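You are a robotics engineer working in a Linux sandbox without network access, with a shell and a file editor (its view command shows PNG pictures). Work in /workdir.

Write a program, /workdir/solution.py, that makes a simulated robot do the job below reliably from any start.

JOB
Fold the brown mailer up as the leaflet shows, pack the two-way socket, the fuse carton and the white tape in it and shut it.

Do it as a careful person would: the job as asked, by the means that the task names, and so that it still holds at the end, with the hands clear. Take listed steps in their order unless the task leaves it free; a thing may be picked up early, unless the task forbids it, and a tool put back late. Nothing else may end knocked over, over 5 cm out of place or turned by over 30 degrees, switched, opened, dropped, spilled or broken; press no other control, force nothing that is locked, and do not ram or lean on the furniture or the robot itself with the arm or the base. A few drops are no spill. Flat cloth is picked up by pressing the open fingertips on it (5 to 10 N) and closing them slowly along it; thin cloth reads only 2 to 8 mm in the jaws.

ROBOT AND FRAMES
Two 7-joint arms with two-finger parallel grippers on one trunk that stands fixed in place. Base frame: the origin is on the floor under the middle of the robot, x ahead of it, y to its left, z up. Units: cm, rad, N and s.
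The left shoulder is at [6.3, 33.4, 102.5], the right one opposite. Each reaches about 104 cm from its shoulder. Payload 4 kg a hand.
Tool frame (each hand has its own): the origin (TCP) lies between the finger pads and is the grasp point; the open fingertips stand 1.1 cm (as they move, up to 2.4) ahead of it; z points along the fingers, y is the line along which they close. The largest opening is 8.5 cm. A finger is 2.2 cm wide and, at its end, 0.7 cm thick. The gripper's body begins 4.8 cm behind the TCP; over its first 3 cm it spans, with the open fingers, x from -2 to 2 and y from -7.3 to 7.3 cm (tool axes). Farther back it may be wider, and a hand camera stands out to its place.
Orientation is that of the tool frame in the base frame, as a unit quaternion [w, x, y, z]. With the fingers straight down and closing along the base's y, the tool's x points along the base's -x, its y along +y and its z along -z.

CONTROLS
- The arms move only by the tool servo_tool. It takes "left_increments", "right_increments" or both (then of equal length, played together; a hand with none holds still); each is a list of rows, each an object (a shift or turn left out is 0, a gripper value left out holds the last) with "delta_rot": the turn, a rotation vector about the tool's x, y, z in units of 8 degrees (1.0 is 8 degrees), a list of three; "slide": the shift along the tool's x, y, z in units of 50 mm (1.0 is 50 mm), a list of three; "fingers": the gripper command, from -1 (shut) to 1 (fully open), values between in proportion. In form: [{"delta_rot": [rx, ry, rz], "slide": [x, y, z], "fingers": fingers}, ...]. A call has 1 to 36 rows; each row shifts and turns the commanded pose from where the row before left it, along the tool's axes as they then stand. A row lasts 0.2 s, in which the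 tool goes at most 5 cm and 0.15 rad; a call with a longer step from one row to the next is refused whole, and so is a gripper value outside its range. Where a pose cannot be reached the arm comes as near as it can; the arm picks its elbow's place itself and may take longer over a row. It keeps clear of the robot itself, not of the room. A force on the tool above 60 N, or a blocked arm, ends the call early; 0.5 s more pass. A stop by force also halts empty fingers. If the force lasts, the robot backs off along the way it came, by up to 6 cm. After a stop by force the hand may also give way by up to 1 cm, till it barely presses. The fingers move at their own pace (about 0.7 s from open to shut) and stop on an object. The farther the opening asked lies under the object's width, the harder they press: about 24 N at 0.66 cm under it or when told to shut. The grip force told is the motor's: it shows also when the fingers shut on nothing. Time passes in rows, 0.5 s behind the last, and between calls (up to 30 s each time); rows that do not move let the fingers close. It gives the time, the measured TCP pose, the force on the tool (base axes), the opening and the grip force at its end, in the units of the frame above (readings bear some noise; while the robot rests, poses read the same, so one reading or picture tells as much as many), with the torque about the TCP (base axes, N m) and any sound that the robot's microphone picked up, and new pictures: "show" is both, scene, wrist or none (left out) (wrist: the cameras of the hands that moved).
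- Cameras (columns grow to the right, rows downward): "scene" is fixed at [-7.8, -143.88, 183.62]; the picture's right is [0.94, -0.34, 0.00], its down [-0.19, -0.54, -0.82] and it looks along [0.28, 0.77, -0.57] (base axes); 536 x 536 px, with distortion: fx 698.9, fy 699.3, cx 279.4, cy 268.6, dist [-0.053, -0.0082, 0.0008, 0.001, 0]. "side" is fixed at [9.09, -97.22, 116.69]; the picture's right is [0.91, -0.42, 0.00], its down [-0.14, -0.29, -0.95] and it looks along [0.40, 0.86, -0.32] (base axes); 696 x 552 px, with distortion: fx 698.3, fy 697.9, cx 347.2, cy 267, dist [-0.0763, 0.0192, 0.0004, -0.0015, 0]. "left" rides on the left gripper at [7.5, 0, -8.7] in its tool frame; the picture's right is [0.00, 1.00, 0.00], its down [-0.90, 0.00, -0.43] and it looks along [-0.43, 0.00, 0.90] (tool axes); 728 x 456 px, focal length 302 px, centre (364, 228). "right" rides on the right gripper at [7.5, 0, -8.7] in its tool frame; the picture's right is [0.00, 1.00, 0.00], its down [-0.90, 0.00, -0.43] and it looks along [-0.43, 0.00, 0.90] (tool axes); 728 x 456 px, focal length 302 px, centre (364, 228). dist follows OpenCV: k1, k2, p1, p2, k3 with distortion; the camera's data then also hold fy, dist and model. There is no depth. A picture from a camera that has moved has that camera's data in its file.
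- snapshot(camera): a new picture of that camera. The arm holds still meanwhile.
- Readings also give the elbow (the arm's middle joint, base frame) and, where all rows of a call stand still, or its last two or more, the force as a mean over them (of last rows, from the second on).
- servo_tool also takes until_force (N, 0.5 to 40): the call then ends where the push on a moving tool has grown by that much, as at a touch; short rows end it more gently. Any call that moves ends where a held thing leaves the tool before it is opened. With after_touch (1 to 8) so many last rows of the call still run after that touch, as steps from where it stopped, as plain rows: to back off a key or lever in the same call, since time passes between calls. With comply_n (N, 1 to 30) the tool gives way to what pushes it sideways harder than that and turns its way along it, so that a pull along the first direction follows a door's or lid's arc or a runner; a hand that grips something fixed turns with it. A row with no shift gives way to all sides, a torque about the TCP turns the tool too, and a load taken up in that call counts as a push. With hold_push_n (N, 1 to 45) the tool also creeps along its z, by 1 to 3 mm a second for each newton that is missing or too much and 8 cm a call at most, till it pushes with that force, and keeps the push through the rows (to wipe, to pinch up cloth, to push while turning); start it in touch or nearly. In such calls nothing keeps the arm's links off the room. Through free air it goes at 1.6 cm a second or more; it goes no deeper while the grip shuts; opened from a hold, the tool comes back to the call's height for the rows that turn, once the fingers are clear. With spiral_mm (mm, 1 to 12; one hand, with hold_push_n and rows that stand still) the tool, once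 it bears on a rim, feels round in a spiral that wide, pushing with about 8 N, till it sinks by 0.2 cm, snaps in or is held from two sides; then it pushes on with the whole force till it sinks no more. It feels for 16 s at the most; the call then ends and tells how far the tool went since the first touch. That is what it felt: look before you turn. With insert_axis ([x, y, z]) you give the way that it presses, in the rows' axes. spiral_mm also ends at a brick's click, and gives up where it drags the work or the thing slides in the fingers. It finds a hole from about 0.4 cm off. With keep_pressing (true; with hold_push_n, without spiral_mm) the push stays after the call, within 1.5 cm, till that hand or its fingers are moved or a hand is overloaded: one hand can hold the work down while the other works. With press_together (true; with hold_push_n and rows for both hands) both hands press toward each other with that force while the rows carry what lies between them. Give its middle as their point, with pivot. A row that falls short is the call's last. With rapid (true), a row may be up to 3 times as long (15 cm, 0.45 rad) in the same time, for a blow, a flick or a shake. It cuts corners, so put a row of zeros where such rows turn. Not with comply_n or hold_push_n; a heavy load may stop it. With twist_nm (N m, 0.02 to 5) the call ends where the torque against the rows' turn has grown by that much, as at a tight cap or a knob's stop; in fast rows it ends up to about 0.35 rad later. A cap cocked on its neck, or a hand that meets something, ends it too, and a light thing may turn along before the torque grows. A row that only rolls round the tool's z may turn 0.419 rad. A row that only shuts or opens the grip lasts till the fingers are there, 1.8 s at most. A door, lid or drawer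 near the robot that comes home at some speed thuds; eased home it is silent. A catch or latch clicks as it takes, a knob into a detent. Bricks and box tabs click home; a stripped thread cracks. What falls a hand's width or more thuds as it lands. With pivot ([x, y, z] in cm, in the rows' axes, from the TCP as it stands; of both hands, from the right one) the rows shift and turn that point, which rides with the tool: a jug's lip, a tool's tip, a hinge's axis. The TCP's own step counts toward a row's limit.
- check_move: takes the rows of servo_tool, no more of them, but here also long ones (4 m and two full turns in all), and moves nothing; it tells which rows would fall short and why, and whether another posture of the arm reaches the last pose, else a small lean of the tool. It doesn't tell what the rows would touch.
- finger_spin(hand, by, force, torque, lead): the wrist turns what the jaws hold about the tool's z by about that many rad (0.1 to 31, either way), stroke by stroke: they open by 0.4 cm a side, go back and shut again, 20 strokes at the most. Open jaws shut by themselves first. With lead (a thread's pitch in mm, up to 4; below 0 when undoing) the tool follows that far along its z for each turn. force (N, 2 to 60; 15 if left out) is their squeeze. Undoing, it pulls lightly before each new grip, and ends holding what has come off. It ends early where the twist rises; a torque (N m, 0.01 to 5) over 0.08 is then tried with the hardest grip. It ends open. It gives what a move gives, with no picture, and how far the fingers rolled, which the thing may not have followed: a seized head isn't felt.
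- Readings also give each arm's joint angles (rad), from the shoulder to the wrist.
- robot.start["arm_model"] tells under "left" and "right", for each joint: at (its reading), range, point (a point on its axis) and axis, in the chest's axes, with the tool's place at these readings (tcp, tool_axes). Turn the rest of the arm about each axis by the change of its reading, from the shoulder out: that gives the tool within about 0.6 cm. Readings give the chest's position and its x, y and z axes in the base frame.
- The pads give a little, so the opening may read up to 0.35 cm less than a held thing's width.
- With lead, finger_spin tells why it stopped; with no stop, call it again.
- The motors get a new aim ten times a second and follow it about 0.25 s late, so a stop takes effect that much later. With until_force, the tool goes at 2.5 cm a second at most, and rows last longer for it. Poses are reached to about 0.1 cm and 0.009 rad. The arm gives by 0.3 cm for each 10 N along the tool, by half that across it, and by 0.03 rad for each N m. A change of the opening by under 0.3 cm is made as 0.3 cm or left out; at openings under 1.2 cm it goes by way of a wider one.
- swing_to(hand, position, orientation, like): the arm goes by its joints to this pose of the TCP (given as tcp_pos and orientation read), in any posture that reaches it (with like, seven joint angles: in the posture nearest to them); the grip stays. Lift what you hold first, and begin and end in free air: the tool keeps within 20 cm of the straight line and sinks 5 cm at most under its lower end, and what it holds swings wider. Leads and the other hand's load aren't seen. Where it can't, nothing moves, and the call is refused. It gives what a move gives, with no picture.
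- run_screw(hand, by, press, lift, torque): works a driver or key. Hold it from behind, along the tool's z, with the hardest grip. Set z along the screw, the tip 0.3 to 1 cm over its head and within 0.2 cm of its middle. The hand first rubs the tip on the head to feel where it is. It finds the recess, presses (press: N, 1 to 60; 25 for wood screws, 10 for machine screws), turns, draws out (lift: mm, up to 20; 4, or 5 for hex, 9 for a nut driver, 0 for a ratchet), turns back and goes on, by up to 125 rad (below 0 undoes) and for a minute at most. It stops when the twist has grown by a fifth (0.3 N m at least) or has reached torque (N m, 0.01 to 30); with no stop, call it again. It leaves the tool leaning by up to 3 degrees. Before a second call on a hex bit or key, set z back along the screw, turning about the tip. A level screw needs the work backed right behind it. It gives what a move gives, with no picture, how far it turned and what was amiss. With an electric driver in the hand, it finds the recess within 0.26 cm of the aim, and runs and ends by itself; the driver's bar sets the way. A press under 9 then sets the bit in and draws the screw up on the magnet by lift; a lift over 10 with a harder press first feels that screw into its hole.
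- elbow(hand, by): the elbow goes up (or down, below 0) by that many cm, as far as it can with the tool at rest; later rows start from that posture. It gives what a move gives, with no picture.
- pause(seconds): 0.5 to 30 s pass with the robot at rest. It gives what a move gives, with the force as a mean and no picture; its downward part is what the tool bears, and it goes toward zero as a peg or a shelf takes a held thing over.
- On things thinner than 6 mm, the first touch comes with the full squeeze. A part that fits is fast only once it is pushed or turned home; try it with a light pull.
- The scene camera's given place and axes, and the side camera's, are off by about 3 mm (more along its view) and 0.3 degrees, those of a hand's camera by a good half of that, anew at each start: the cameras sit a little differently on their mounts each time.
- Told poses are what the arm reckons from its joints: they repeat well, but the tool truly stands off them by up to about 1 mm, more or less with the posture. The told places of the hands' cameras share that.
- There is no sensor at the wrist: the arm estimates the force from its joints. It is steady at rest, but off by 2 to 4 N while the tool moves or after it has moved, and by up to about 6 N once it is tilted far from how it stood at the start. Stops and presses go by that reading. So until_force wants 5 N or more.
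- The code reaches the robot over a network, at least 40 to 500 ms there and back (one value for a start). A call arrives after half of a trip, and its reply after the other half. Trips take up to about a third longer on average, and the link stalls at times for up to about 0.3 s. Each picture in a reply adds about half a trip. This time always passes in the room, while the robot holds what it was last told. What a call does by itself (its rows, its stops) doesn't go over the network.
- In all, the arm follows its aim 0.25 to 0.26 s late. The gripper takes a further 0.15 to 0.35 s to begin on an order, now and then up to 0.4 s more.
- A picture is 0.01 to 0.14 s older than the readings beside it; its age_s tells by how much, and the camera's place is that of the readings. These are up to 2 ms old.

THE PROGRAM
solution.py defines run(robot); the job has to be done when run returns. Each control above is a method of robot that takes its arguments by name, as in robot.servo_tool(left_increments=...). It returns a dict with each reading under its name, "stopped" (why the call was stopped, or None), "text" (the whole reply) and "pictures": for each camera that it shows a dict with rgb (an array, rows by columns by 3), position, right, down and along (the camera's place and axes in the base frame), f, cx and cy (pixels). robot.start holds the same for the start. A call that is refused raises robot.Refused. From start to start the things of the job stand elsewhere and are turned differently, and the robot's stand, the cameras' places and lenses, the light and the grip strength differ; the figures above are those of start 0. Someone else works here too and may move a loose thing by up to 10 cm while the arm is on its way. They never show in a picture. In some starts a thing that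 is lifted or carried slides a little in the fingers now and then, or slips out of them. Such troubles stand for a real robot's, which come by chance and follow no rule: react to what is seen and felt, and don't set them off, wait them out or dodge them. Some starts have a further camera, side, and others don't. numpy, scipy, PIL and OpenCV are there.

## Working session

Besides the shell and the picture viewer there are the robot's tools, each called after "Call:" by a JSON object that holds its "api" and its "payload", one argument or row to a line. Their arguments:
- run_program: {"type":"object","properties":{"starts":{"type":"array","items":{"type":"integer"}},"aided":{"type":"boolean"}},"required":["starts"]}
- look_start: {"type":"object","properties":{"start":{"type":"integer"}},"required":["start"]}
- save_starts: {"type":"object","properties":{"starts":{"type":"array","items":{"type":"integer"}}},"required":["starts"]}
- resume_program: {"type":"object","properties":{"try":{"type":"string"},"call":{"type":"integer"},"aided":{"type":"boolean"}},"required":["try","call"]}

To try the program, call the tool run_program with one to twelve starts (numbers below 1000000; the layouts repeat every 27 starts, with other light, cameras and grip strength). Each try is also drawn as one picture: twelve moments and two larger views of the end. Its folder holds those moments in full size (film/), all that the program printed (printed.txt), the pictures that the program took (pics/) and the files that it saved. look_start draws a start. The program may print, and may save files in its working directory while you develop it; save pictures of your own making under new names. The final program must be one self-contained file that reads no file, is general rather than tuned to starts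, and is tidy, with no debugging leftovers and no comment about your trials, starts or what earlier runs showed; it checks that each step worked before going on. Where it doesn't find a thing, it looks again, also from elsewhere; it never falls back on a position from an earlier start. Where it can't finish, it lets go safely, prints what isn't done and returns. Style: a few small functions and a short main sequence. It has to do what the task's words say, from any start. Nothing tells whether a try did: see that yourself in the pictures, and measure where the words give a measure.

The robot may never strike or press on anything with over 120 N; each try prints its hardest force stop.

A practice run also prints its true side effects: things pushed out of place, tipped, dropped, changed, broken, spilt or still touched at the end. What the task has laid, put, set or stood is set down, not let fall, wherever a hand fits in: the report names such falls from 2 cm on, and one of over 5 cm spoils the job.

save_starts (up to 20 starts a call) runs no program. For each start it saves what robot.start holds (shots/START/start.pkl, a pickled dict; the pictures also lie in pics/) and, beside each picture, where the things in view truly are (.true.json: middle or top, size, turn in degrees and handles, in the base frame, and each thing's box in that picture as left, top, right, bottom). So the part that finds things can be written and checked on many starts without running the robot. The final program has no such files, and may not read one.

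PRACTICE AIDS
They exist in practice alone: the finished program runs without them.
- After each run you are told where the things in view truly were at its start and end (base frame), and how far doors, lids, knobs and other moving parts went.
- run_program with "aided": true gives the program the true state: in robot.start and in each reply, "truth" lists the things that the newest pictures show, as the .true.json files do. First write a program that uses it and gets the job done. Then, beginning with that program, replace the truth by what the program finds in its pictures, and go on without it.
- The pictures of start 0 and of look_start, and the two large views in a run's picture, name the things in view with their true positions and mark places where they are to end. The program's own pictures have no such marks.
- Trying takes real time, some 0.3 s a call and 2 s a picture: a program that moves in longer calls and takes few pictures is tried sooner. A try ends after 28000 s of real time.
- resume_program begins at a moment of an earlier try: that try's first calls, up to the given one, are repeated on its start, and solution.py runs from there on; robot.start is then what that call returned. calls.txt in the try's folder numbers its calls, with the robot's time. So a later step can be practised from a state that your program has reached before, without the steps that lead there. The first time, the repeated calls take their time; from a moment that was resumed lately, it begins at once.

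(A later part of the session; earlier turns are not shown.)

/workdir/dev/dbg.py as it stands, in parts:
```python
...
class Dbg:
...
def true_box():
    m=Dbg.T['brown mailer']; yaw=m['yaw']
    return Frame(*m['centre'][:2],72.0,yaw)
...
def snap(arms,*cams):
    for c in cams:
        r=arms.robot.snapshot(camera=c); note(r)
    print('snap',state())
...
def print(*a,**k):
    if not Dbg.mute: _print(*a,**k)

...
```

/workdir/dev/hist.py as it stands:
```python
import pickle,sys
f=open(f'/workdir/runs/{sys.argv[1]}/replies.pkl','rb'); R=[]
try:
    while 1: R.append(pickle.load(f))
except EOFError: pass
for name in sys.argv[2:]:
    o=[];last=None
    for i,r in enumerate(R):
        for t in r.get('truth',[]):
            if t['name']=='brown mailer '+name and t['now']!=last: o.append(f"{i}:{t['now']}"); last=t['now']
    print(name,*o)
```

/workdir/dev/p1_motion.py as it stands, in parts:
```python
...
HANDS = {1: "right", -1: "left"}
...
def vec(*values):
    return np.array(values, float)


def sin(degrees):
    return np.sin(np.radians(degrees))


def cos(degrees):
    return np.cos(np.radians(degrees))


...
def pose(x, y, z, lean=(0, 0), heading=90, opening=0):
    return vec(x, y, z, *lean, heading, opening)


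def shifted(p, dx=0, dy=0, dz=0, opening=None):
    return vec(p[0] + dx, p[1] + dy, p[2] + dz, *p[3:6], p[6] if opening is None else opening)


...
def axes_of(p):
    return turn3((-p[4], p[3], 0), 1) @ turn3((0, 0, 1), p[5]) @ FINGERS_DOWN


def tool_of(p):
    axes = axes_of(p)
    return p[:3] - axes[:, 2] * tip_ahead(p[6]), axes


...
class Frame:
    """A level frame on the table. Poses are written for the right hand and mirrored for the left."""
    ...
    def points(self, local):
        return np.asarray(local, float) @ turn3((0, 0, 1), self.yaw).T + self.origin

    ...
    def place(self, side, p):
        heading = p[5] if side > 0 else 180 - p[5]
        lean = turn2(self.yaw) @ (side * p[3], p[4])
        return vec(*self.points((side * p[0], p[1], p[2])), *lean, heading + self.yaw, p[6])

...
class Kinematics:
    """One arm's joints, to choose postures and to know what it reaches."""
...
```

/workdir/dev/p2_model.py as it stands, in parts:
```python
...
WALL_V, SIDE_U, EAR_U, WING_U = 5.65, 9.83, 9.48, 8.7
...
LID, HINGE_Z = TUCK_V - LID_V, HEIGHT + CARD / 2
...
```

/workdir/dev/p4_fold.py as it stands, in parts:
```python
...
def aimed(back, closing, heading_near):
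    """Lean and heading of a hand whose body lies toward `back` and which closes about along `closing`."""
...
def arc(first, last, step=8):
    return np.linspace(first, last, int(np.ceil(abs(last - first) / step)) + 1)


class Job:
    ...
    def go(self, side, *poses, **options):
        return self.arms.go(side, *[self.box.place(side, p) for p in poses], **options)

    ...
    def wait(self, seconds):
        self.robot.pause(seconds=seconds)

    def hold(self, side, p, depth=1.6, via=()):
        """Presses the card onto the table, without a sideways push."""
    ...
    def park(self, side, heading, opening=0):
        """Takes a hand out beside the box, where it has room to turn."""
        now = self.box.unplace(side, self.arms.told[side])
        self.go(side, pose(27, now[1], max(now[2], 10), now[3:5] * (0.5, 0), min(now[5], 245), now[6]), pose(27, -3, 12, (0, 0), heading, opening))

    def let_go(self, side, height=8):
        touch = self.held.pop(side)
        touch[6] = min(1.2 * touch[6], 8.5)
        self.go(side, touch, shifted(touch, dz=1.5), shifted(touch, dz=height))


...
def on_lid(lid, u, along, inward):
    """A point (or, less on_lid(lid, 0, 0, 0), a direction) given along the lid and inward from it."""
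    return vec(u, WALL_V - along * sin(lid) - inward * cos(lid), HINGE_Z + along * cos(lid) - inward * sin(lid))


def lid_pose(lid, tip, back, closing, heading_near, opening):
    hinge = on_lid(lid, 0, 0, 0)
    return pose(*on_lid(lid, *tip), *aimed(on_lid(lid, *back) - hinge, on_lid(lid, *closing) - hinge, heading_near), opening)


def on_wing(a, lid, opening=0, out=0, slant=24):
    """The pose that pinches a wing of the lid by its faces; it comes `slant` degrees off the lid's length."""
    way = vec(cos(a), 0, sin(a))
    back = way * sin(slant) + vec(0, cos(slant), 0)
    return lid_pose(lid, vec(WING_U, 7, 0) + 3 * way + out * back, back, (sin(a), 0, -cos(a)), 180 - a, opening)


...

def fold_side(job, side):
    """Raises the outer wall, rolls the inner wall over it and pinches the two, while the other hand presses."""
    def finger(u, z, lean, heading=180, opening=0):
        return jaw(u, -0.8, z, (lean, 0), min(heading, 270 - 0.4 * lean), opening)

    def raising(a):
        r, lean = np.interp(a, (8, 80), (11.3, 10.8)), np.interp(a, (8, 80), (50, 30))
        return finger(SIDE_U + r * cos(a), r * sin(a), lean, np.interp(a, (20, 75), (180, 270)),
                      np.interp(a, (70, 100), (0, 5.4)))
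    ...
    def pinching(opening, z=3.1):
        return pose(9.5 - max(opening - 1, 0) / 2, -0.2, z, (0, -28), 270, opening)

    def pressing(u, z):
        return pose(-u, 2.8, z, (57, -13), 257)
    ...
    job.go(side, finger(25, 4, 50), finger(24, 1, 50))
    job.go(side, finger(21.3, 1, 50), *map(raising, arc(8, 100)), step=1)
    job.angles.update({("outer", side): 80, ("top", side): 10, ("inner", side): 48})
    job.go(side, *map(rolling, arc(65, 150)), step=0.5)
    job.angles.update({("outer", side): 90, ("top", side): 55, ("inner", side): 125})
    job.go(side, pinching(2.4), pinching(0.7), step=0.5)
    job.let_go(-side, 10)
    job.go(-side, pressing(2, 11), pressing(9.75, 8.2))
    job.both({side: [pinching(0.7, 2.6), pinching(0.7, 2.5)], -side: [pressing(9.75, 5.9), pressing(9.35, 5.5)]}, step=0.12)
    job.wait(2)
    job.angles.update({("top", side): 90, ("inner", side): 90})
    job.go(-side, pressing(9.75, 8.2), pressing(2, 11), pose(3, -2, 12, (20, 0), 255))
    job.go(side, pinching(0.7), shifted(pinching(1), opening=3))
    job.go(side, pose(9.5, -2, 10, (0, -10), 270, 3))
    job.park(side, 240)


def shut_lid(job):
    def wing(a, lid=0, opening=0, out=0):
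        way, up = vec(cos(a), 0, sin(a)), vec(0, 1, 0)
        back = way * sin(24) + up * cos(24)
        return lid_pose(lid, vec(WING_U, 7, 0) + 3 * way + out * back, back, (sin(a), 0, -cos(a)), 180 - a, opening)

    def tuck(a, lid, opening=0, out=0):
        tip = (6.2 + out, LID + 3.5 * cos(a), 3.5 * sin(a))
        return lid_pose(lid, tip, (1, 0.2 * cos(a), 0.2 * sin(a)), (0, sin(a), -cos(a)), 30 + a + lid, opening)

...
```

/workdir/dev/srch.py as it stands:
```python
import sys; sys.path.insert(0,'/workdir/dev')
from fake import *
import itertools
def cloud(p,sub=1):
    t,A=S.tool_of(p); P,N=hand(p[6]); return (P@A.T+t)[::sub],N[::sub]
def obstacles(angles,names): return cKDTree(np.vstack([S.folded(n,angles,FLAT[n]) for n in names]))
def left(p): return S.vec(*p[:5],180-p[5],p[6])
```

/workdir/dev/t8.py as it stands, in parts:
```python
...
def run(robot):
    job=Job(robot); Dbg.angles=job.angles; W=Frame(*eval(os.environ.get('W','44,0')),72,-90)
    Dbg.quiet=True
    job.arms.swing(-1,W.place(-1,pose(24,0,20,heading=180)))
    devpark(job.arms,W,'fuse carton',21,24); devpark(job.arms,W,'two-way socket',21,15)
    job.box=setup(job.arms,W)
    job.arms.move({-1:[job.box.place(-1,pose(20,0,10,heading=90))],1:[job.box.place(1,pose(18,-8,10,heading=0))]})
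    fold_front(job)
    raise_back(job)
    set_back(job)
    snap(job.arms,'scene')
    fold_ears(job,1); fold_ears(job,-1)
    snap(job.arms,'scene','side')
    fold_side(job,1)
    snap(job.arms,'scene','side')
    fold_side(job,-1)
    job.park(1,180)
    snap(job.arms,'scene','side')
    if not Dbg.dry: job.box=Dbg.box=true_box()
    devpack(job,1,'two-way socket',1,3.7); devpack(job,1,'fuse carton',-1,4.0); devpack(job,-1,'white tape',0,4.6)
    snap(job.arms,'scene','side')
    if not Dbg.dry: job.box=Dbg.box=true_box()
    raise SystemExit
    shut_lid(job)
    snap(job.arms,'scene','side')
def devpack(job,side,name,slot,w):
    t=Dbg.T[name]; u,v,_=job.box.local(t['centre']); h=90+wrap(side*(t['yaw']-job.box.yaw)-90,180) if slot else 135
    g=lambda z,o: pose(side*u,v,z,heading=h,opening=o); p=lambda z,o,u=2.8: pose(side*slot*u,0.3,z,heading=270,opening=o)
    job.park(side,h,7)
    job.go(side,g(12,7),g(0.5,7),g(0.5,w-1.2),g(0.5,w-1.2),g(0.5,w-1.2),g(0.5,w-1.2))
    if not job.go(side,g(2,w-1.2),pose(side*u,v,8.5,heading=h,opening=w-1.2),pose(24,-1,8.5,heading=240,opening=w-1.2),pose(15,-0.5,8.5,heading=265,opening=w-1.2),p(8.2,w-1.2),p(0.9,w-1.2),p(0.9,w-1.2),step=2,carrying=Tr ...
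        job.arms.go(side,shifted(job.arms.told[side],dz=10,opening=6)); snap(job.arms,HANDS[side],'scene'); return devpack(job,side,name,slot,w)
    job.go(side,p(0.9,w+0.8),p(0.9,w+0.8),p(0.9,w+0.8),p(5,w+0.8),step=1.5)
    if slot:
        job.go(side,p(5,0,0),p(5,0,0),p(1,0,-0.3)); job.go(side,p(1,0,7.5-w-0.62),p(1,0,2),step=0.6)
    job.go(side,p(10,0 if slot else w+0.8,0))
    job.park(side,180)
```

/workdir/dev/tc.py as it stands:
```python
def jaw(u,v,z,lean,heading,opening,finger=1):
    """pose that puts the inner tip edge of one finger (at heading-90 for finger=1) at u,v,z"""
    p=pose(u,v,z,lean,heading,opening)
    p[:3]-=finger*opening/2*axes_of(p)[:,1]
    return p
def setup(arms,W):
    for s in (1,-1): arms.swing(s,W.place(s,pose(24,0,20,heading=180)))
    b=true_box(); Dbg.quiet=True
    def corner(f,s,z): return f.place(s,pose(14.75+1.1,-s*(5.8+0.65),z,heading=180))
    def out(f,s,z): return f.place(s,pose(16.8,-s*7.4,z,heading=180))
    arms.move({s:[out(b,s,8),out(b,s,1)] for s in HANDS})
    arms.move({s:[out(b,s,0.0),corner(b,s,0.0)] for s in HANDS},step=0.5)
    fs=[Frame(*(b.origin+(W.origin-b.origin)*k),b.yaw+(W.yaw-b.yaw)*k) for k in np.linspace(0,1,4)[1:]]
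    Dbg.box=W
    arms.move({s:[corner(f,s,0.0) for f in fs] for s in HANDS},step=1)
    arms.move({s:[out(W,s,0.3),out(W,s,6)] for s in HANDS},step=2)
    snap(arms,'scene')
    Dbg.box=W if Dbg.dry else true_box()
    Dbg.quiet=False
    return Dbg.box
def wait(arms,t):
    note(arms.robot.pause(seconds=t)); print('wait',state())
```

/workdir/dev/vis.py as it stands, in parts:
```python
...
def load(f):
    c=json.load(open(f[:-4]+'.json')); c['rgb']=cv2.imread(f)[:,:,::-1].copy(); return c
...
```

```bash
cd /workdir; python3 - <<'E'
p='dev/p4_fold.py'; s=open(p).read()
s=s.replace("""    job.both({side: [pinching(0.7, 2.6), pinching(0.7, 2.5)], -side: [pressing(9.75, 5.9), pressing(9.35, 5.5)]}, step=0.12)
    job.wait(2)
""","""    job.both({side: [pinching(0.7, 2.5)], -side: [pressing(9.7, 5.7)]}, step=0.12)
    job.go(-side, pressing(9.7, 7.8), pressing(9.3, 7.8), pressing(9.3, 5.7), step=0.25)
    job.wait(2)
""")
s=s.replace("""    job.go(side, pinching(0.7), shifted(pinching(1), opening=3))
""","""    job.go(side, pinching(0.7))
    if side < 0:
        job.box = Frame(LID_X, job.box.origin[1], job.box.origin[2], -90)
        job.go(side, pinching(0.7), step=0.6)
    job.go(side, shifted(pinching(1), opening=3))
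""")
s=s.replace("def fold_side(job, side):","LID_X = 50\n\n\ndef fold_side(job, side):")
i=s.index("def shut_lid"); s=s[:i]+'''def tuck_wings(job):
    """Folds both wings in and tilts the lid until they stand between the side walls."""
    def both(poses, **options):
        job.both({side: poses for side in HANDS}, **options)

    def wing(a, lid, opening=0, out=0):
        return on_wing(a, lid, opening, out, np.interp(a, (0, 90), (24, 10)))
    for side in HANDS:
        job.park(side, 180, 4)
    both([shifted(wing(0, -12, 4.5, 6), dx=6), wing(0, -12, 4.5, 6), wing(0, -12, 4.5)], step=2)
    both([wing(0, -12), wing(0, -12)])
    job.angles.update({("wing", side): 45 for side in HANDS}, lid=-3)
    both([wing(a, -12 + a / 5) for a in arc(0, 94)], step=0.5)
    job.angles.update({("wing", side): 90 for side in HANDS}, lid=7)
    both([wing(94, lid) for lid in arc(7, 22)], step=0.5)
    job.angles.update(lid=22)
    both([wing(94, lid) for lid in arc(22, 48)], step=0.3)
    job.angles.update(lid=48)
    job.wait(8)
    both([wing(92, 48, 1.4), wing(92, 48, 1.4), wing(92, 48, 1.4, 5)], step=0.8)
    both([shifted(wing(92, 48, 1.4, 5), dx=9)])


def shut_lid(job):
    def face(a, lid, r=4.0, out=0):
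        gap = 0.15 + 1.0 + out
        return pose(*on_lid(lid, 3, LID + r * cos(a) + gap * sin(a), r * sin(a) - gap * cos(a)), (52, -12), 60)
    tuck_wings(job)
    job.wait(3)
    snap(job.arms, 'scene', 'side')
    raise SystemExit
'''
open(p,'w').write(s)
p='dev/t8.py'; s=open(p).read()
s=s.replace("    raise SystemExit\n    shut_lid(job)\n","    shut_lid(job)\n")
s=s.replace("job.go(side,p(5,0,0),p(5,0,0),p(1,0,-0.3)); job.go(side,p(1,0,7.5-w-0.62),p(1,0,2),step=0.6)","job.go(side,p(5,0,0),p(5,0,-1),p(1,0,-1)); job.go(side,p(1,0,7.9-w-0.95),p(1,0,2),step=0.6)")
s=s.replace("    if not Dbg.dry: job.box=Dbg.box=true_box()\n","    job.box=Dbg.box=job.box if Dbg.dry else true_box()\n")
open(p,'w').write(s)
E
R="'036_start1',124" dev/mk p1_motion.py p2_model.py p4_fold.py dbg.py tc.py t8.py; FROM=184 dev/dry 1 | head -30; sed -n 1,3p runs/036_start1/calls.txt; ls runs/036_start1
```

```text
#121  {'r': 'j7=2.95'}
#152  {'r': 'j7=2.99'}
#153  {'r': 'j7=3.01'}
#154  {'r': 'j7=3.02'}
#156  {'r': 'j7=2.95'}
#200  {'r': 'j4=2.48', 'l': 'j4=2.48'}
#201  {'r': 'j4=2.53 UNREACHED', 'l': 'j4=2.53 UNREACHED'}
time 652.8999999999997 calls 204
1 12.3 s swing_to
2 23.5 s swing_to
3 26.4 s servo_tool
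calls.txt
film
film.png
pics
printed.txt
replies.pkl
solution.py
```

```bash
cd /workdir; cat > /tmp/s.py <<'E'
import sys; sys.path.insert(0,'/workdir/dev')
from srch import *
st=pickle.load(open('/workdir/shots/1/start.pkl','rb'))
K=S.Kinematics(st,1); print(K.points, K.tcp, K.limits.T)
for x in (50,54):
  F=S.Frame(x,0,72,-90)
  for L in (34,40,48):
    for out in (0,5):
      p=F.place(1,S.on_wing(92,L,0,out,10)); t,A=S.tool_of(p)
      D=np.linalg.norm(K.points[5]-K.tcp); w=t-A[:,2]*D
      print(x,L,out,p[:3],D,w,np.linalg.norm(w-K.points[1]))
E
python3 /tmp/s.py; python3 - <<'E'
import pickle
for s in range(0,27,3):
    st=pickle.load(open(f'/workdir/shots/{s}/start.pkl','rb')); print(s,st['chest position'],st['arm_model']['right']['point'][1])
E
```

```text
[[  5.99 -33.01  89.66]
 [  6.1  -33.54 102.5 ]
 [ 14.89 -32.27 121.59]
 [ 23.14 -29.91 140.8 ]
 [ 37.63 -15.59 136.36]
 [ 45.19  -8.55 134.03]
 [ 45.18  -8.53 117.28]] [ 45.17  -8.53 103.08] [[-3.05 -2.2  -3.05  0.03 -3.05 -2.04 -3.05]
 [ 3.05  2.2   3.05  2.53  3.05  2.04  3.05]]
50 34 0 [49.25 -8.6  82.59] 30.950012924068385 [ 26.09  -8.39 106.58] 32.379655836040804
50 34 5 [45.78 -8.57 86.18] 30.950012924068385 [ 22.61  -8.36 110.18] 31.072340023893844
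50 40 0 [48.85 -8.6  81.9 ] 30.950012924068385 [ 23.31  -8.39 103.33] 30.482832527516376
50 40 5 [45.02 -8.57 85.11] 30.950012924068385 [ 19.48  -8.36 106.55] 28.79717349750339
50 48 0 [48.44 -8.6  80.92] 30.950012924068385 [20.16 -8.39 98.59] 29.07530284730579
50 48 5 [44.2  -8.57 83.57] 30.950012924068385 [ 15.92  -8.36 101.24] 27.054398285121838
54 34 0 [53.25 -8.6  82.59] 30.950012924068385 [ 30.09  -8.39 106.58] 34.99044156488581
54 34 5 [49.78 -8.57 86.18] 30.950012924068385 [ 26.61  -8.36 110.18] 33.37059149116317
54 40 0 [52.85 -8.6  81.9 ] 30.950012924068385 [ 27.31  -8.39 103.33] 32.907050748121414
54 40 5 [49.02 -8.57 85.11] 30.950012924068385 [ 23.48  -8.36 106.55] 30.85951352664377
54 48 0 [52.44 -8.6  80.92] 30.950012924068385 [24.16 -8.39 98.59] 31.20684762253278
54 48 5 [48.2  -8.57 83.57] 30.950012924068385 [ 19.92  -8.36 101.24] 28.74918219480667
0 [-0.01, 0.02, 102.48] [6.01, -33.54, 0.0]
3 [0.01, 0.0, 102.49] [5.64, -33.4, 0.0]
6 [-0.01, 0.01, 102.5] [5.72, -33.46, 0.0]
9 [-0.01, -0.01, 102.48] [5.95, -33.54, 0.0]
12 [0.01, -0.01, 102.5] [6.34, -33.41, 0.0]
15 [-0.0, 0.0, 102.49] [5.81, -33.5, 0.0]
18 [0.0, 0.0, 102.49] [5.82, -33.51, 0.0]
21 [-0.01, 0.0, 102.48] [5.74, -33.47, 0.0]
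24 [-0.01, 0.0, 102.5] [5.7, -33.45, 0.0]
```

```bash
cd /workdir; python3 - <<'E'
p='dev/p4_fold.py'; s=open(p).read()
s=s.replace("LID_X = 50","LID_X = 53")
s=s.replace("""    both([wing(92, 48, 1.4), wing(92, 48, 1.4), wing(92, 48, 1.4, 5)], step=0.8)
    both([shifted(wing(92, 48, 1.4, 5), dx=9)])
""","""    clear = wing(92, 48, 1.4, 3.4)
    both([wing(92, 48, 1.4), wing(92, 48, 1.4), clear], step=0.8)
    both([clear + vec(5.5, 0, 0, -9, 0, 0, 0), pose(19, -4, 14, (-6, -20), 90, 1.4), pose(24, -3, 14, heading=90)], step=2)
""")
open(p,'w').write(s)
E
R="'036_start1',124" dev/mk p1_motion.py p2_model.py p4_fold.py dbg.py tc.py t8.py; FROM=158 dev/dry 1 | head -30
```

```text
#121  {'r': 'j7=2.95'}
#152  {'r': 'j7=2.99'}
#153  {'r': 'j7=3.01'}
#154  {'r': 'j7=3.02'}
#156  {'r': 'j7=2.95'}
#159  l/ltop:0.5(knuck-) l/linner:0.5(knuck-) 
#169  r/rtop:0.6(coup-) r/rinner:0.6(coup-) 
#176  r/rwing:-0.1(driv-) 
#178  r/ltop:0.5(coup+) r/linner:0.5(coup+) 
#200  {'r': 'j4=2.42', 'l': 'j4=2.42'}
#201  {'r': 'j4=2.43', 'l': 'j4=2.44'}
time 655.4999999999998 calls 204
```

Call:
{"api": "resume_program", "payload": {
  "try": "036_start1",
  "call": 124,
  "aided": true
}}

```text
start 1: the program ran to its end; ended at 736 s after 80 calls; force stops 0; side effects: none; picture: runs/037_start1/film.png
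truly, at the start (base frame, cm): brown mailer middle [47.3, 12.1, 72.2], turned -94.0 degrees; two-way socket middle [40.6, -16.3, 73.0], turned 0.0 degrees; brown mailer inside top [47.7, 12.0, 72.3], turned -94.0 degrees; fuse carton middle [57.7, -16.8, 72.9], turned 133.0 degrees; white tape middle [58.2, 37.5, 72.9], turned 35.0 degrees; brown mailer left inner wall middle [48.5, 31.9, 72.2], turned to -0.0 degrees (shut 90.0, open 0.0); brown mailer left wall top middle [48.3, 28.5, 72.2], turned to -0.0 degrees (shut 90.0, open 0.0); brown mailer left outer wall middle [48.1, 25.0, 72.2], turned to 0.0 degrees (shut 90.0, open 0.0); brown mailer left back ear middle [56.7, 23.5, 72.2], turned to -0.0 degrees (shut 90.0, open 0.0); brown mailer right inner wall middle [46.1, -7.8, 72.2], turned to -0.0 degrees (shut 90.0, open 0.0); brown mailer left front ear middle [39.4, 24.6, 72.2], turned to -0.0 degrees (shut 90.0, open 0.0); brown mailer right wall top middle [46.3, -4.4, 72.2], turned to -0.0 degrees (shut 90.0, open 0.0); brown mailer right outer wall middle [46.5, -0.9, 72.2], turned to 0.0 degrees (shut 90.0, open 0.0); brown mailer left lid wing middle [65.4, 22.0, 72.2], turned to -0.0 degrees (shut 90.0, open 0.0); brown mailer right front ear middle [37.9, 0.6, 72.2], turned to -0.0 degrees (shut 90.0, open 0.0); brown mailer right back ear middle [55.2, -0.5, 72.2], turned to -0.0 degrees (shut 90.0, open 0.0)
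truly, at the end (base frame, cm): brown mailer middle [52.0, -0.2, 72.1], turned -90.0 degrees; two-way socket middle [52.5, -6.3, 73.3], turned 178.0 degrees; brown mailer inside top [52.4, -0.2, 72.3], turned -90.0 degrees; fuse carton middle [52.6, 6.0, 73.2], turned 0.0 degrees; white tape middle [52.3, -0.3, 73.2], turned -101.0 degrees; brown mailer left lid wing middle [53.3, 8.9, 82.6], turned to 81.2 degrees (shut 90.0, open 0.0); brown mailer right lid wing middle [53.2, -9.3, 82.6], turned to 79.8 degrees (shut 90.0, open 0.0); brown mailer left wall top middle [52.1, 9.4, 78.5], turned to 83.7 degrees (shut 90.0, open 0.0); brown mailer right wall top middle [52.0, -9.7, 78.5], turned to 88.6 degrees (shut 90.0, open 0.0); brown mailer left front ear middle [49.0, 9.4, 75.2], turned to 89.5 degrees (shut 90.0, open 0.0); brown mailer right front ear middle [48.8, -9.7, 75.2], turned to 89.5 degrees (shut 90.0, open 0.0); brown mailer left inner wall middle [52.1, 9.0, 75.4], turned to 95.6 degrees (shut 90.0, open 0.0); brown mailer left outer wall middle [52.1, 9.7, 75.3], turned to 89.6 degrees (shut 90.0, open 0.0); brown mailer right inner wall middle [52.0, -9.3, 75.4], turned to 90.7 degrees (shut 90.0, open 0.0); brown mailer right outer wall middle [52.0, -10.0, 75.3], turned to 89.5 degrees (shut 90.0, open 0.0); brown mailer left back ear middle [55.2, 9.3, 75.1], turned to 89.5 degrees (shut 90.0, open 0.0)
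truly, parts that move: brown mailer left inner wall turns from 90 (shut) to 0 (open) degrees: -0 at the start, -0 to 141 on the way, 95.6 at the end; brown mailer left wall top turns from 90 (shut) to 0 (open) degrees: -0 at the start, -0 to 85.1 on the way, 83.7 at the end; brown mailer left outer wall turns from 90 (shut) to 0 (open) degrees: 0 at the start, -0.1 to 90.6 on the way, 89.6 at the end; brown mailer left back ear turns from 90 (shut) to 0 (open) degrees: -0 at the start, -25.6 to 144.9 on the way, 89.5 at the end; brown mailer right inner wall turns from 90 (shut) to 0 (open) degrees: -0 at the start, -0 to 140.6 on the way, 90.7 at the end; brown mailer left front ear turns from 90 (shut) to 0 (open) degrees: -0 at the start, -19 to 147.4 on the way, 89.5 at the end; brown mailer right wall top turns from 90 (shut) to 0 (open) degrees: -0 at the start, -0.8 to 90.2 on the way, 88.6 at the end; brown mailer right outer wall turns from 90 (shut) to 0 (open) degrees: 0 at the start, -0.1 to 90.5 on the way, 89.5 at the end
(0.0,0.7) rwt=89
snap M(0.0,0.7) y0 bw=89 fw=89 lbe=85 lfe=87 lwing=-5 lid=-14 rfe=90 riw=90 rwt=89
#139  r e(-0.13,0.27,1.13) F(6,-4,28)
#140  r e(-0.49,0.51,1.14) F(1,-1,26)
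#142  l e(-0.81,-0.15,-0.04) F(-14,-0,4) M(0.3,0.8)
#143  l e(-0.24,-0.14,0.17) F(-9,-1,7) M(0.4,0.8) liw=52 lwt=9
#145  l e(0.05,-0.17,-0.02) F(-1,0,-0) liw=27
#148  l e(0.09,-0.14,-0.09) F(-4,-0,2) w5.40 lfe=88 liw=54 low=72 lwt=11
#149  l e(0.16,-0.14,-0.02) F(1,-1,1) w2.79 lbe=90 lfe=90 liw=141 low=90 lwt=9
#150  l e(0.55,-0.19,-0.09) F(7,-2,1) w1.37 fw=90 liw=129 low=91 lwt=43
#151  r e(-0.09,0.26,-0.03) F(-1,0,-0) M(0.1,0.7) y-1 liw=123 low=90 lwt=55 lid=-13
#152  r e(-0.09,0.28,-0.10) F(1,-1,3) M(0.1,0.8) y0 liw=120 lwing=-4 lwt=60
#153  l e(0.03,-0.11,0.22) F(-2,-1,9) w0.97 r e(-0.17,0.25,1.27) F(6,-3,28) M(0.1,0.9) liw=98 lwt=82 heard: click, click
#154  r e(-0.20,0.21,1.20) F(3,-4,27) liw=97 lwt=83
#156  r e(-0.16,0.21,-0.06) F(1,1,2) liw=95 lwt=85
#157  l e(0.15,-0.03,-0.09) F(1,0,-1) w0.97 M(0.2,1.0)
#158  l e(0.12,-0.09,-0.14) F(-1,1,0) w0.97 M(0.1,9.9)
#159  l e(0.15,-0.03,-0.05) F(-0,1,-0) w3.00 M(0.1,10.0) lwt=84
snap M(0.1,10.0) y0 lfe=90 liw=95 lwing=-4 low=90 lwt=84 rbe=90 rfe=90 riw=90 row=90 rwt=89
#165  r e(-0.11,0.06,-0.05) F(1,1,1) w6.99 M(0.0,0.0)
snap M(0.0,0.0) y0 lfe=90 liw=95 lwing=-4 low=90 lwt=84 rbe=90 rfe=90 riw=90 row=90 rwt=89
#194  r e(-0.07,0.17,-0.03) F(0,-1,3) w4.60 l e(0.12,-0.00,-0.04) F(-5,-0,1) w4.60
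#195  r e(-0.06,0.22,0.02) F(-0,-2,3) w0.29 l e(0.11,0.07,0.01) F(-3,-0,-0) w0.29 M(0.1,-0.0) y1 liw=96 lid=-12
#196  r e(0.05,0.44,0.42) F(4,3,5) w0.29 l e(0.02,0.19,0.39) F(-3,3,6) w0.29 M(0.2,-0.5) lwing=93 lid=-2 rwing=95
#197  r e(0.05,0.28,0.51) F(2,-1,9) w0.29 l e(0.07,0.02,0.50) F(-2,-0,8) w0.29 lid=16 riw=91 rwing=96
#198  r e(0.07,0.13,0.35) F(1,0,5) w0.29 l e(0.02,-0.04,0.35) F(-1,3,6) w0.32 M(0.1,-0.1) lid=44 rwing=95
  !! ["left hand out of reach, approached as far as the arm can: row 6 (row 6: the arm would meet the robot's body; short by 0.7 cm and 0.0 rad)"]
#200  r e(-0.03,0.77,-0.33) F(0,3,-2) w1.41 l e(0.00,1.14,-0.71) F(-1,1,-0) w1.41 M(0.1,-1.9) y0 lwing=85 rwing=87
  !! ["left hand out of reach, approached as far as the arm can: row 1 (row 1: the arm would meet the robot's body; short by 0.4 cm and 0.017 rad)"]
#201  r e(-14.09,-0.88,-3.56) F(-3,2,0) w1.41 l e(14.57,-0.43,-3.85) F(1,0,-1) w1.41 M(0.1,-2.0) lwing=81 rwing=80
snap M(0.1,-2.0) y0 lbe=90 lfe=90 liw=96 lwing=81 low=90 lwt=84 rfe=90 riw=91 rwing=80 row=90 rwt=89
```

```bash
cd /workdir; ls runs/037_start1/pics | tail -4; python3 - <<'E'
import cv2,glob,numpy as np
f=sorted(glob.glob('/workdir/runs/037_start1/pics/*_scene.png'))[-1]; g=sorted(glob.glob('/workdir/runs/037_start1/pics/*_side.png'))[-1]
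a=cv2.imread(f); b=cv2.imread(g); print(a.shape,b.shape)
h=min(a.shape[0],b.shape[0]); cv2.imwrite('/tmp/a.png',np.hstack([a[:h],b[:h]]))
E
python3 dev/hist.py 037_start1 lid "tuck flap" | cut -c1-900
```

```text
248_scene.json
248_scene.png
249_side.json
249_side.png
(536, 536, 3) (552, 696, 3)
lid 18:-0.0 22:-0.1 23:-0.0 29:-0.1 32:-0.0 48:4.4 49:7.5 50:7.0 51:0.9 59:1.1 62:0.2 75:0.5 101:0.1 102:-27.8 103:-28.6 104:-18.9 105:-14.2 115:-13.8 124:-13.7 131:-13.6 146:-13.5 151:-13.4 159:-13.3 195:-11.8 196:-1.8 197:15.9 198:43.9
tuck flap 35:0.0 36:0.1
```

View /tmp/a.png

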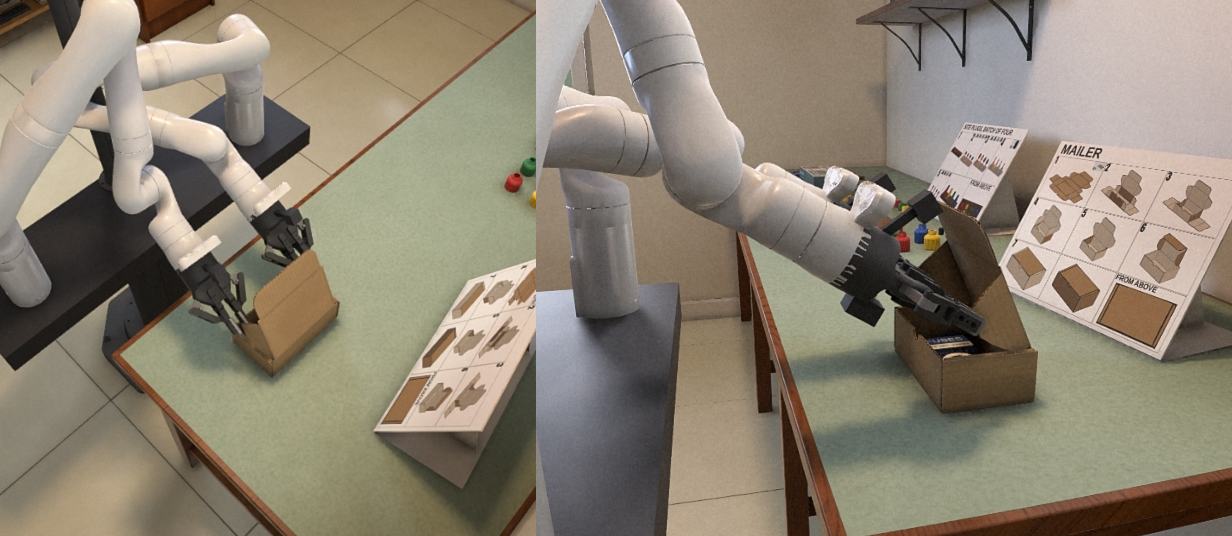

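```bash
cd /workdir; python3 - <<'E'
p='dev/p4_fold.py'; s=open(p).read()
i=s.index("    both([wing(94, lid) for lid in arc(22, 48)]"); s=s[:i]+'''    both([wing(94, lid) for lid in arc(22, 38)], step=0.3)
    job.angles.update(lid=35)

    def withdraw(side):
        clear = wing(92, 38, 1.4, 3.4)
        job.go(side, wing(92, 38, 1.4), wing(92, 38, 1.4), wing(92, 38, 1.4), clear, step=0.8)
        job.go(side, clear + vec(5.5, 0, 0, -9, 0, 0, 0), pose(19, -4, 14, (-6, -20), 90, 1.4), pose(22, -2, 14, heading=90), step=2)
    withdraw(1)
    job.go(1, shifted(on_top(35, 3), dx=12), on_top(35, 3))
    job.go(1, on_top(35), step=0.4, tag='top')
    withdraw(-1)
    snap(job.arms, 'scene')
    job.angles.update(lid=50)
    job.go(1, *map(on_top, arc(35, 72)), step=0.4, tag='down')
    snap(job.arms, 'scene')
    job.wait(8)
    job.go(1, *map(on_top, arc(72, 25)), step=0.4, tag='up')
    job.angles.update(lid=42)
    snap(job.arms, 'scene', 'side')


def on_top(lid, out=0):
    return pose(*on_lid(lid, 4, 8.5, -0.15 - 1.1 * abs(cos(lid + 8)) - 0.3 - out), (35, 8), 90)


def shut_lid(job):
    def face(a, lid, r=4.0, out=0):
        gap = 0.15 + 1.0 + out
        return pose(*on_lid(lid, 3, LID + r * cos(a) + gap * sin(a), r * sin(a) - gap * cos(a)), (52, -12), 60)
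    tuck_wings(job)
    raise SystemExit
'''
open(p,'w').write(s)
E
R="'037_start1',197" dev/mk p1_motion.py p2_model.py p4_fold.py dbg.py tc.py t8.py; FROM=196 dev/dry 1 | tail -n +6
```

```text
#202 top 
#206 down 
#209 up 
time 671.0999999999997 calls 211
```

Call:
{"api": "resume_program", "payload": {
  "try": "037_start1",
  "call": 197,
  "aided": true
}}

```text
start 1: the program ran to its end; ended at 756 s after 14 calls; force stops 0; side effects: none; picture: runs/038_start1/film.png
truly, at the start (base frame, cm): brown mailer middle [47.3, 12.1, 72.2], turned -94.0 degrees; two-way socket middle [40.6, -16.3, 73.0], turned 0.0 degrees; brown mailer inside top [47.7, 12.0, 72.3], turned -94.0 degrees; fuse carton middle [57.7, -16.8, 72.9], turned 133.0 degrees; white tape middle [58.2, 37.5, 72.9], turned 35.0 degrees; brown mailer left inner wall middle [48.5, 31.9, 72.2], turned to -0.0 degrees (shut 90.0, open 0.0); brown mailer left wall top middle [48.3, 28.5, 72.2], turned to -0.0 degrees (shut 90.0, open 0.0); brown mailer left outer wall middle [48.1, 25.0, 72.2], turned to 0.0 degrees (shut 90.0, open 0.0); brown mailer left back ear middle [56.7, 23.5, 72.2], turned to -0.0 degrees (shut 90.0, open 0.0); brown mailer right inner wall middle [46.1, -7.8, 72.2], turned to -0.0 degrees (shut 90.0, open 0.0); brown mailer left front ear middle [39.4, 24.6, 72.2], turned to -0.0 degrees (shut 90.0, open 0.0); brown mailer right wall top middle [46.3, -4.4, 72.2], turned to -0.0 degrees (shut 90.0, open 0.0); brown mailer right outer wall middle [46.5, -0.9, 72.2], turned to 0.0 degrees (shut 90.0, open 0.0); brown mailer left lid wing middle [65.4, 22.0, 72.2], turned to -0.0 degrees (shut 90.0, open 0.0); brown mailer right front ear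 middle [37.9, 0.6, 72.2], turned to -0.0 degrees (shut 90.0, open 0.0); brown mailer right back ear middle [55.2, -0.5, 72.2], turned to -0.0 degrees (shut 90.0, open 0.0)
truly, at the end (base frame, cm): brown mailer middle [48.2, 3.2, 72.1], turned -108.0 degrees; fuse carton middle [50.7, 9.2, 73.2], turned -18.0 degrees; brown mailer lid middle [52.0, 2.0, 83.7], turned to 15.1 degrees (shut 90.0, open 0.0); brown mailer left lid wing middle [53.4, 12.2, 83.3], turned to 51.9 degrees (shut 90.0, open 0.0); brown mailer tuck flap middle [49.8, 2.7, 91.7], turned to 0.1 degrees (shut 90.0, open 0.0); brown mailer right lid wing middle [47.2, -7.0, 83.2], turned to 54.5 degrees (shut 90.0, open 0.0); brown mailer left wall top middle [51.1, 12.3, 78.5], turned to 83.6 degrees (shut 90.0, open 0.0); brown mailer back wall middle [53.5, 1.5, 75.3], turned to 91.1 degrees (shut 90.0, open 0.0); brown mailer left outer wall middle [51.2, 12.6, 75.3], turned to 89.6 degrees (shut 90.0, open 0.0); brown mailer right wall top middle [45.3, -5.8, 78.5], turned to 88.6 degrees (shut 90.0, open 0.0); brown mailer left front ear middle [48.1, 13.2, 75.2], turned to 89.5 degrees (shut 90.0, open 0.0); brown mailer left inner wall middle [51.0, 11.9, 75.4], turned to 95.7 degrees (shut 90.0, open 0.0); brown mailer left back ear middle [54.1, 11.3, 75.1], turned to 89.5 degrees (shut 90.0, open 0.0); brown mailer right inner wall middle [45.4, -5.5, 75.4], turned to 90.8 degrees (shut 90.0, open 0.0); brown mailer right outer wall middle [45.2, -6.2, 75.3], turned to 89.6 degrees (shut 90.0, open 0.0); brown mailer front wall middle [42.8, 5.0, 75.3], turned to 89.7 degrees (shut 90.0, open 0.0)
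truly, parts that move: brown mailer left inner wall turns from 90 (shut) to 0 (open) degrees: -0 at the start, -0 to 141 on the way, 95.7 at the end; brown mailer left wall top turns from 90 (shut) to 0 (open) degrees: -0 at the start, -0 to 85.1 on the way, 83.6 at the end; brown mailer left outer wall turns from 90 (shut) to 0 (open) degrees: 0 at the start, -0.1 to 90.6 on the way, 89.6 at the end; brown mailer left back ear turns from 90 (shut) to 0 (open) degrees: -0 at the start, -0 to 90.1 on the way, 89.5 at the end; brown mailer right inner wall turns from 90 (shut) to 0 (open) degrees: -0 at the start, -0 to 122.1 on the way, 90.8 at the end; brown mailer left front ear turns from 90 (shut) to 0 (open) degrees: -0 at the start, -0 to 90.1 on the way, 89.5 at the end; brown mailer right wall top turns from 90 (shut) to 0 (open) degrees: -0 at the start, -0 to 90.2 on the way, 88.6 at the end; brown mailer right outer wall turns from 90 (shut) to 0 (open) degrees: 0 at the start, 0 to 90.4 on the way, 89.6 at the end
#198  r e(0.07,0.21,0.40) F(1,-1,9) w0.29 l e(0.05,0.00,0.42) F(-1,1,6) w0.32 M(0.1,-0.2) lid=34 rwing=95
#199  r e(-0.06,0.22,0.03) F(-0,2,-3) w1.41 M(0.1,-0.3) y0 lwing=94 lid=33 rwing=86
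#200  r e(-0.07,0.12,-0.09) F(1,0,2) bw=91
#202 top r e(-0.04,0.17,0.06) F(1,0,1)
#203  l e(0.03,-0.00,0.01) F(-1,1,-1) w1.41 M(0.8,-2.1) lwing=78 lid=18 rwing=68
#204  l e(0.08,0.05,0.00) F(-1,-1,-0) M(-3.2,-2.5) y-2 lwing=53 lid=14 rwing=55
snap M(-3.2,-2.5) y-2 bw=91 liw=96 lwing=53 low=90 lwt=84 lid=14 rfe=90 riw=91 rwing=55 row=90 rwt=89
#206 down r e(-0.03,0.11,0.01) F(-0,1,3) M(-3.3,-5.8) y-18 lwing=52 lid=15 rwing=54
snap M(-3.3,-5.8) y-18 bw=91 fw=90 lfe=90 lwing=52 low=90 lwt=84 lid=15 rfe=90 riw=91 rwing=54 row=90 rwt=89
#209 up r e(-0.02,0.20,0.02) F(0,1,2)
snap M(-3.3,-5.8) y-18 bw=91 lbe=90 lfe=90 liw=96 lwing=52 low=90 lwt=84 lid=15 riw=91 rwing=54 row=90 rwt=89
```

```bash
cd /workdir; cat > dev/sheet.py <<'E'
"""sheet.py RUN PATTERN N x0 y0 x1 y1 scale: the last N pictures, cropped, side by side -> /tmp/a.png"""
import sys,glob,cv2,numpy as np
run,pat,n=sys.argv[1],sys.argv[2],int(sys.argv[3]); F=sorted(glob.glob(f'/workdir/runs/{run}*/pics/*{pat}.png'))[-n:]
I=[cv2.imread(f) for f in F]
if len(sys.argv)>4:
    x0,y0,x1,y1=map(int,sys.argv[4:8]); k=float(sys.argv[8]); I=[cv2.resize(i[y0:y1,x0:x1],None,fx=k,fy=k,interpolation=cv2.INTER_CUBIC) for i in I]
per=max(1,1500//I[0].shape[1]); per=min(per,len(I))
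while len(I)%per: I.append(I[0]*0)
cv2.imwrite('/tmp/a.png',np.vstack([np.hstack(I[i:i+per]) for i in range(0,len(I),per)])); print([f.split('/')[-1] for f in F])
E
python3 dev/sheet.py 038 scene 3 160 170 400 400 2
```

```text
['253_scene.png', '255_scene.png', '258_scene.png']
```

View /tmp/a.png

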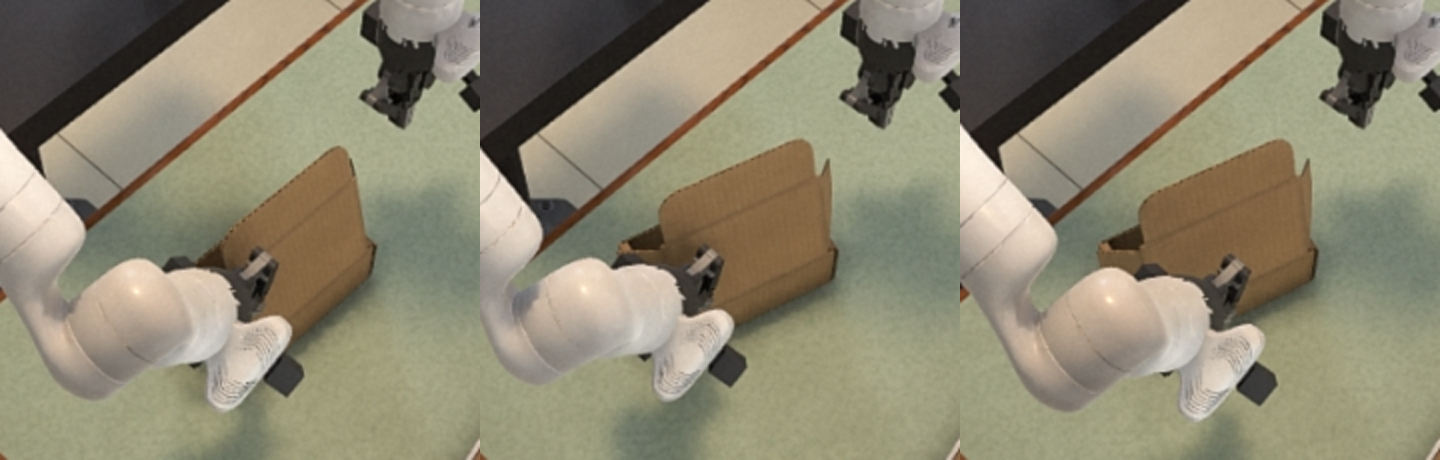

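```bash
cd /workdir; python3 - <<'E'
p='dev/p4_fold.py'; s=open(p).read()
i=s.index("def tuck_wings"); s=s[:i]+'''def hold_wall(job, side):
    """Holds the box down by the top of a side wall, from outside the lid's way."""
    job.park(side, 60)
    job.hold(side, pose(10.4, -1.5, 5.9, (22, 0), 15), depth=0.9)


def fold_tuck(job):
    def grip(a, lid, opening=0, out=0):
        tip = (6.0 + out, LID + 3.5 * cos(a), 3.5 * sin(a))
        return lid_pose(lid, tip, (1, 0.15 * cos(a), 0.15 * sin(a)), (0, sin(a), -cos(a)), 180 + a + lid, opening)
    job.park(1, 180, 5.5)
    job.go(1, shifted(grip(0, -12, 5.5, 12), dy=-8), grip(0, -12, 5.5, 9))
    job.go(1, grip(0, -12, 5.5), grip(0, -12), grip(0, -12), step=2)
    job.angles.update(lid=2, tuck=60)
    job.go(1, *[grip(a, -12 + a / 4) for a in arc(0, 108)], step=0.5)
    job.wait(4)
    job.go(1, *[grip(a, a / 3 - 21) for a in arc(108, 63)], step=0.6)
    job.angles.update(lid=0, tuck=63)
    job.go(1, grip(63, 0, 2.5), grip(63, 0, 2.5), grip(63, 0, 2.5, 10), step=2)


def fold_wing(job, side):
    """One finger sweeps the wing round, the other backs the lid."""
    def sweep(a, r=4.2):
        gap = 0.15 + max(0.65 * cos(a), 1.3 * cos(a) - 0.65 * sin(a), 0)
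        front = WALL_V - r * sin(a) + gap * cos(a)
        rear = max(front, WALL_V + np.interp(a, (85, 115), (1.3, 0.15)))
        return pose(WING_U + r * cos(a) + gap * sin(a), (front + rear) / 2, HINGE_Z + 4.6, (78, 0), 180, rear - front)
    start = shifted(sweep(0), dy=1.8)
    job.park(side, 180)
    job.go(side, shifted(start, dx=10, dy=-4), shifted(start, dx=5))
    job.go(side, start, *map(sweep, arc(0, 157)), step=0.5)
    job.angles["wing", side] = 155
    job.wait(10)
    job.go(side, *map(sweep, arc(157, 75)), step=0.6)
    job.angles["wing", side] = 93
    job.go(side, shifted(sweep(75), dx=10))


def shut_lid(job):
    def pushing(a, lid, r=3.6, out=0):
        normal = vec(0, cos(a + lid), sin(a + lid))
        back = vec(0.8, 0, 0.4) + 0.4 * normal
        lean, heading = aimed(back, np.cross(normal, back), 90 + a + lid)
        axes = axes_of(pose(0, 0, 0, lean, heading))
        gap = 0.15 + 1.1 * abs(axes[:, 0] @ normal) + 0.65 * abs(axes[:, 1] @ normal) + out
        return pose(*(on_lid(lid, 5, LID + r * cos(a), r * sin(a)) + gap * normal), lean, heading)

    def pressing(z):
        return pose(2, -3.2, z, (25, 0), 270)
    job.go(1, shifted(pushing(63, 0, out=4), dx=10), pushing(63, 0, out=3))
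    for lid, a in ((0, 63), (25, 72), (48, 82), (52, 95), (55, 112), (60, 113), (65, 112)):
        job.angles.update(lid=lid, tuck=a - 1)
        job.go(1, pushing(a, lid), step=0.4, tag=f'{lid} {a}')
        if lid in (48, 55, 65): snap(job.arms, 'side')
    job.go(1, pushing(112, 65, out=2.5), shifted(pushing(112, 65, out=2.5), dz=7), step=0.6)
    snap(job.arms, 'side')
    job.go(1, pressing(15))
    job.angles.update(lid=90, tuck=90)
    job.go(1, pressing(6.7), step=0.3, tag='press')
    job.wait(10)
    snap(job.arms, 'side')
    job.go(1, pressing(12), step=0.4)
    job.park(1, 240)
    job.let_go(-1)
    job.park(-1, 60)
    job.wait(20)


def lid_steps(job):
    hold_wall(job, 1)
    fold_wing(job, -1)
    job.let_go(1)
    job.park(1, 90)
    hold_wall(job, -1)
    fold_tuck(job)
    fold_wing(job, 1)
    snap(job.arms, 'side')
    shut_lid(job)
'''
open(p,'w').write(s)
p='dev/t8.py'; s=open(p).read()
s=s.replace("    shut_lid(job)\n","    lid_steps(job)\n")
open(p,'w').write(s)
E
grep -n snapshot runs/037_start1/calls.txt | tail -4; R="'037_start1',191" dev/mk p1_motion.py p2_model.py p4_fold.py dbg.py tc.py t8.py; FROM=190 dev/dry 1 | tail -n +6
```

```text
190:190 691.3 s snapshot
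191:191 692.0 s snapshot
203:203 734.4 s snapshot
204:204 735.1 s snapshot
#212  {'r': 'j2=2.20 UNREACHED'}
#214  {'r': 'j2=2.11'}
#219  r/rwing:-0.1(knuck+) 
#225 0 63 
#226 25 72 
#227 48 82 
#229 52 95 
#230 55 112 
#232 60 113 
#233 65 112 
#235  {'r': 'j4=2.48'}
#237  {'r': 'j4=2.42'}
#238 press 
time 810.6999999999994 calls 247
```

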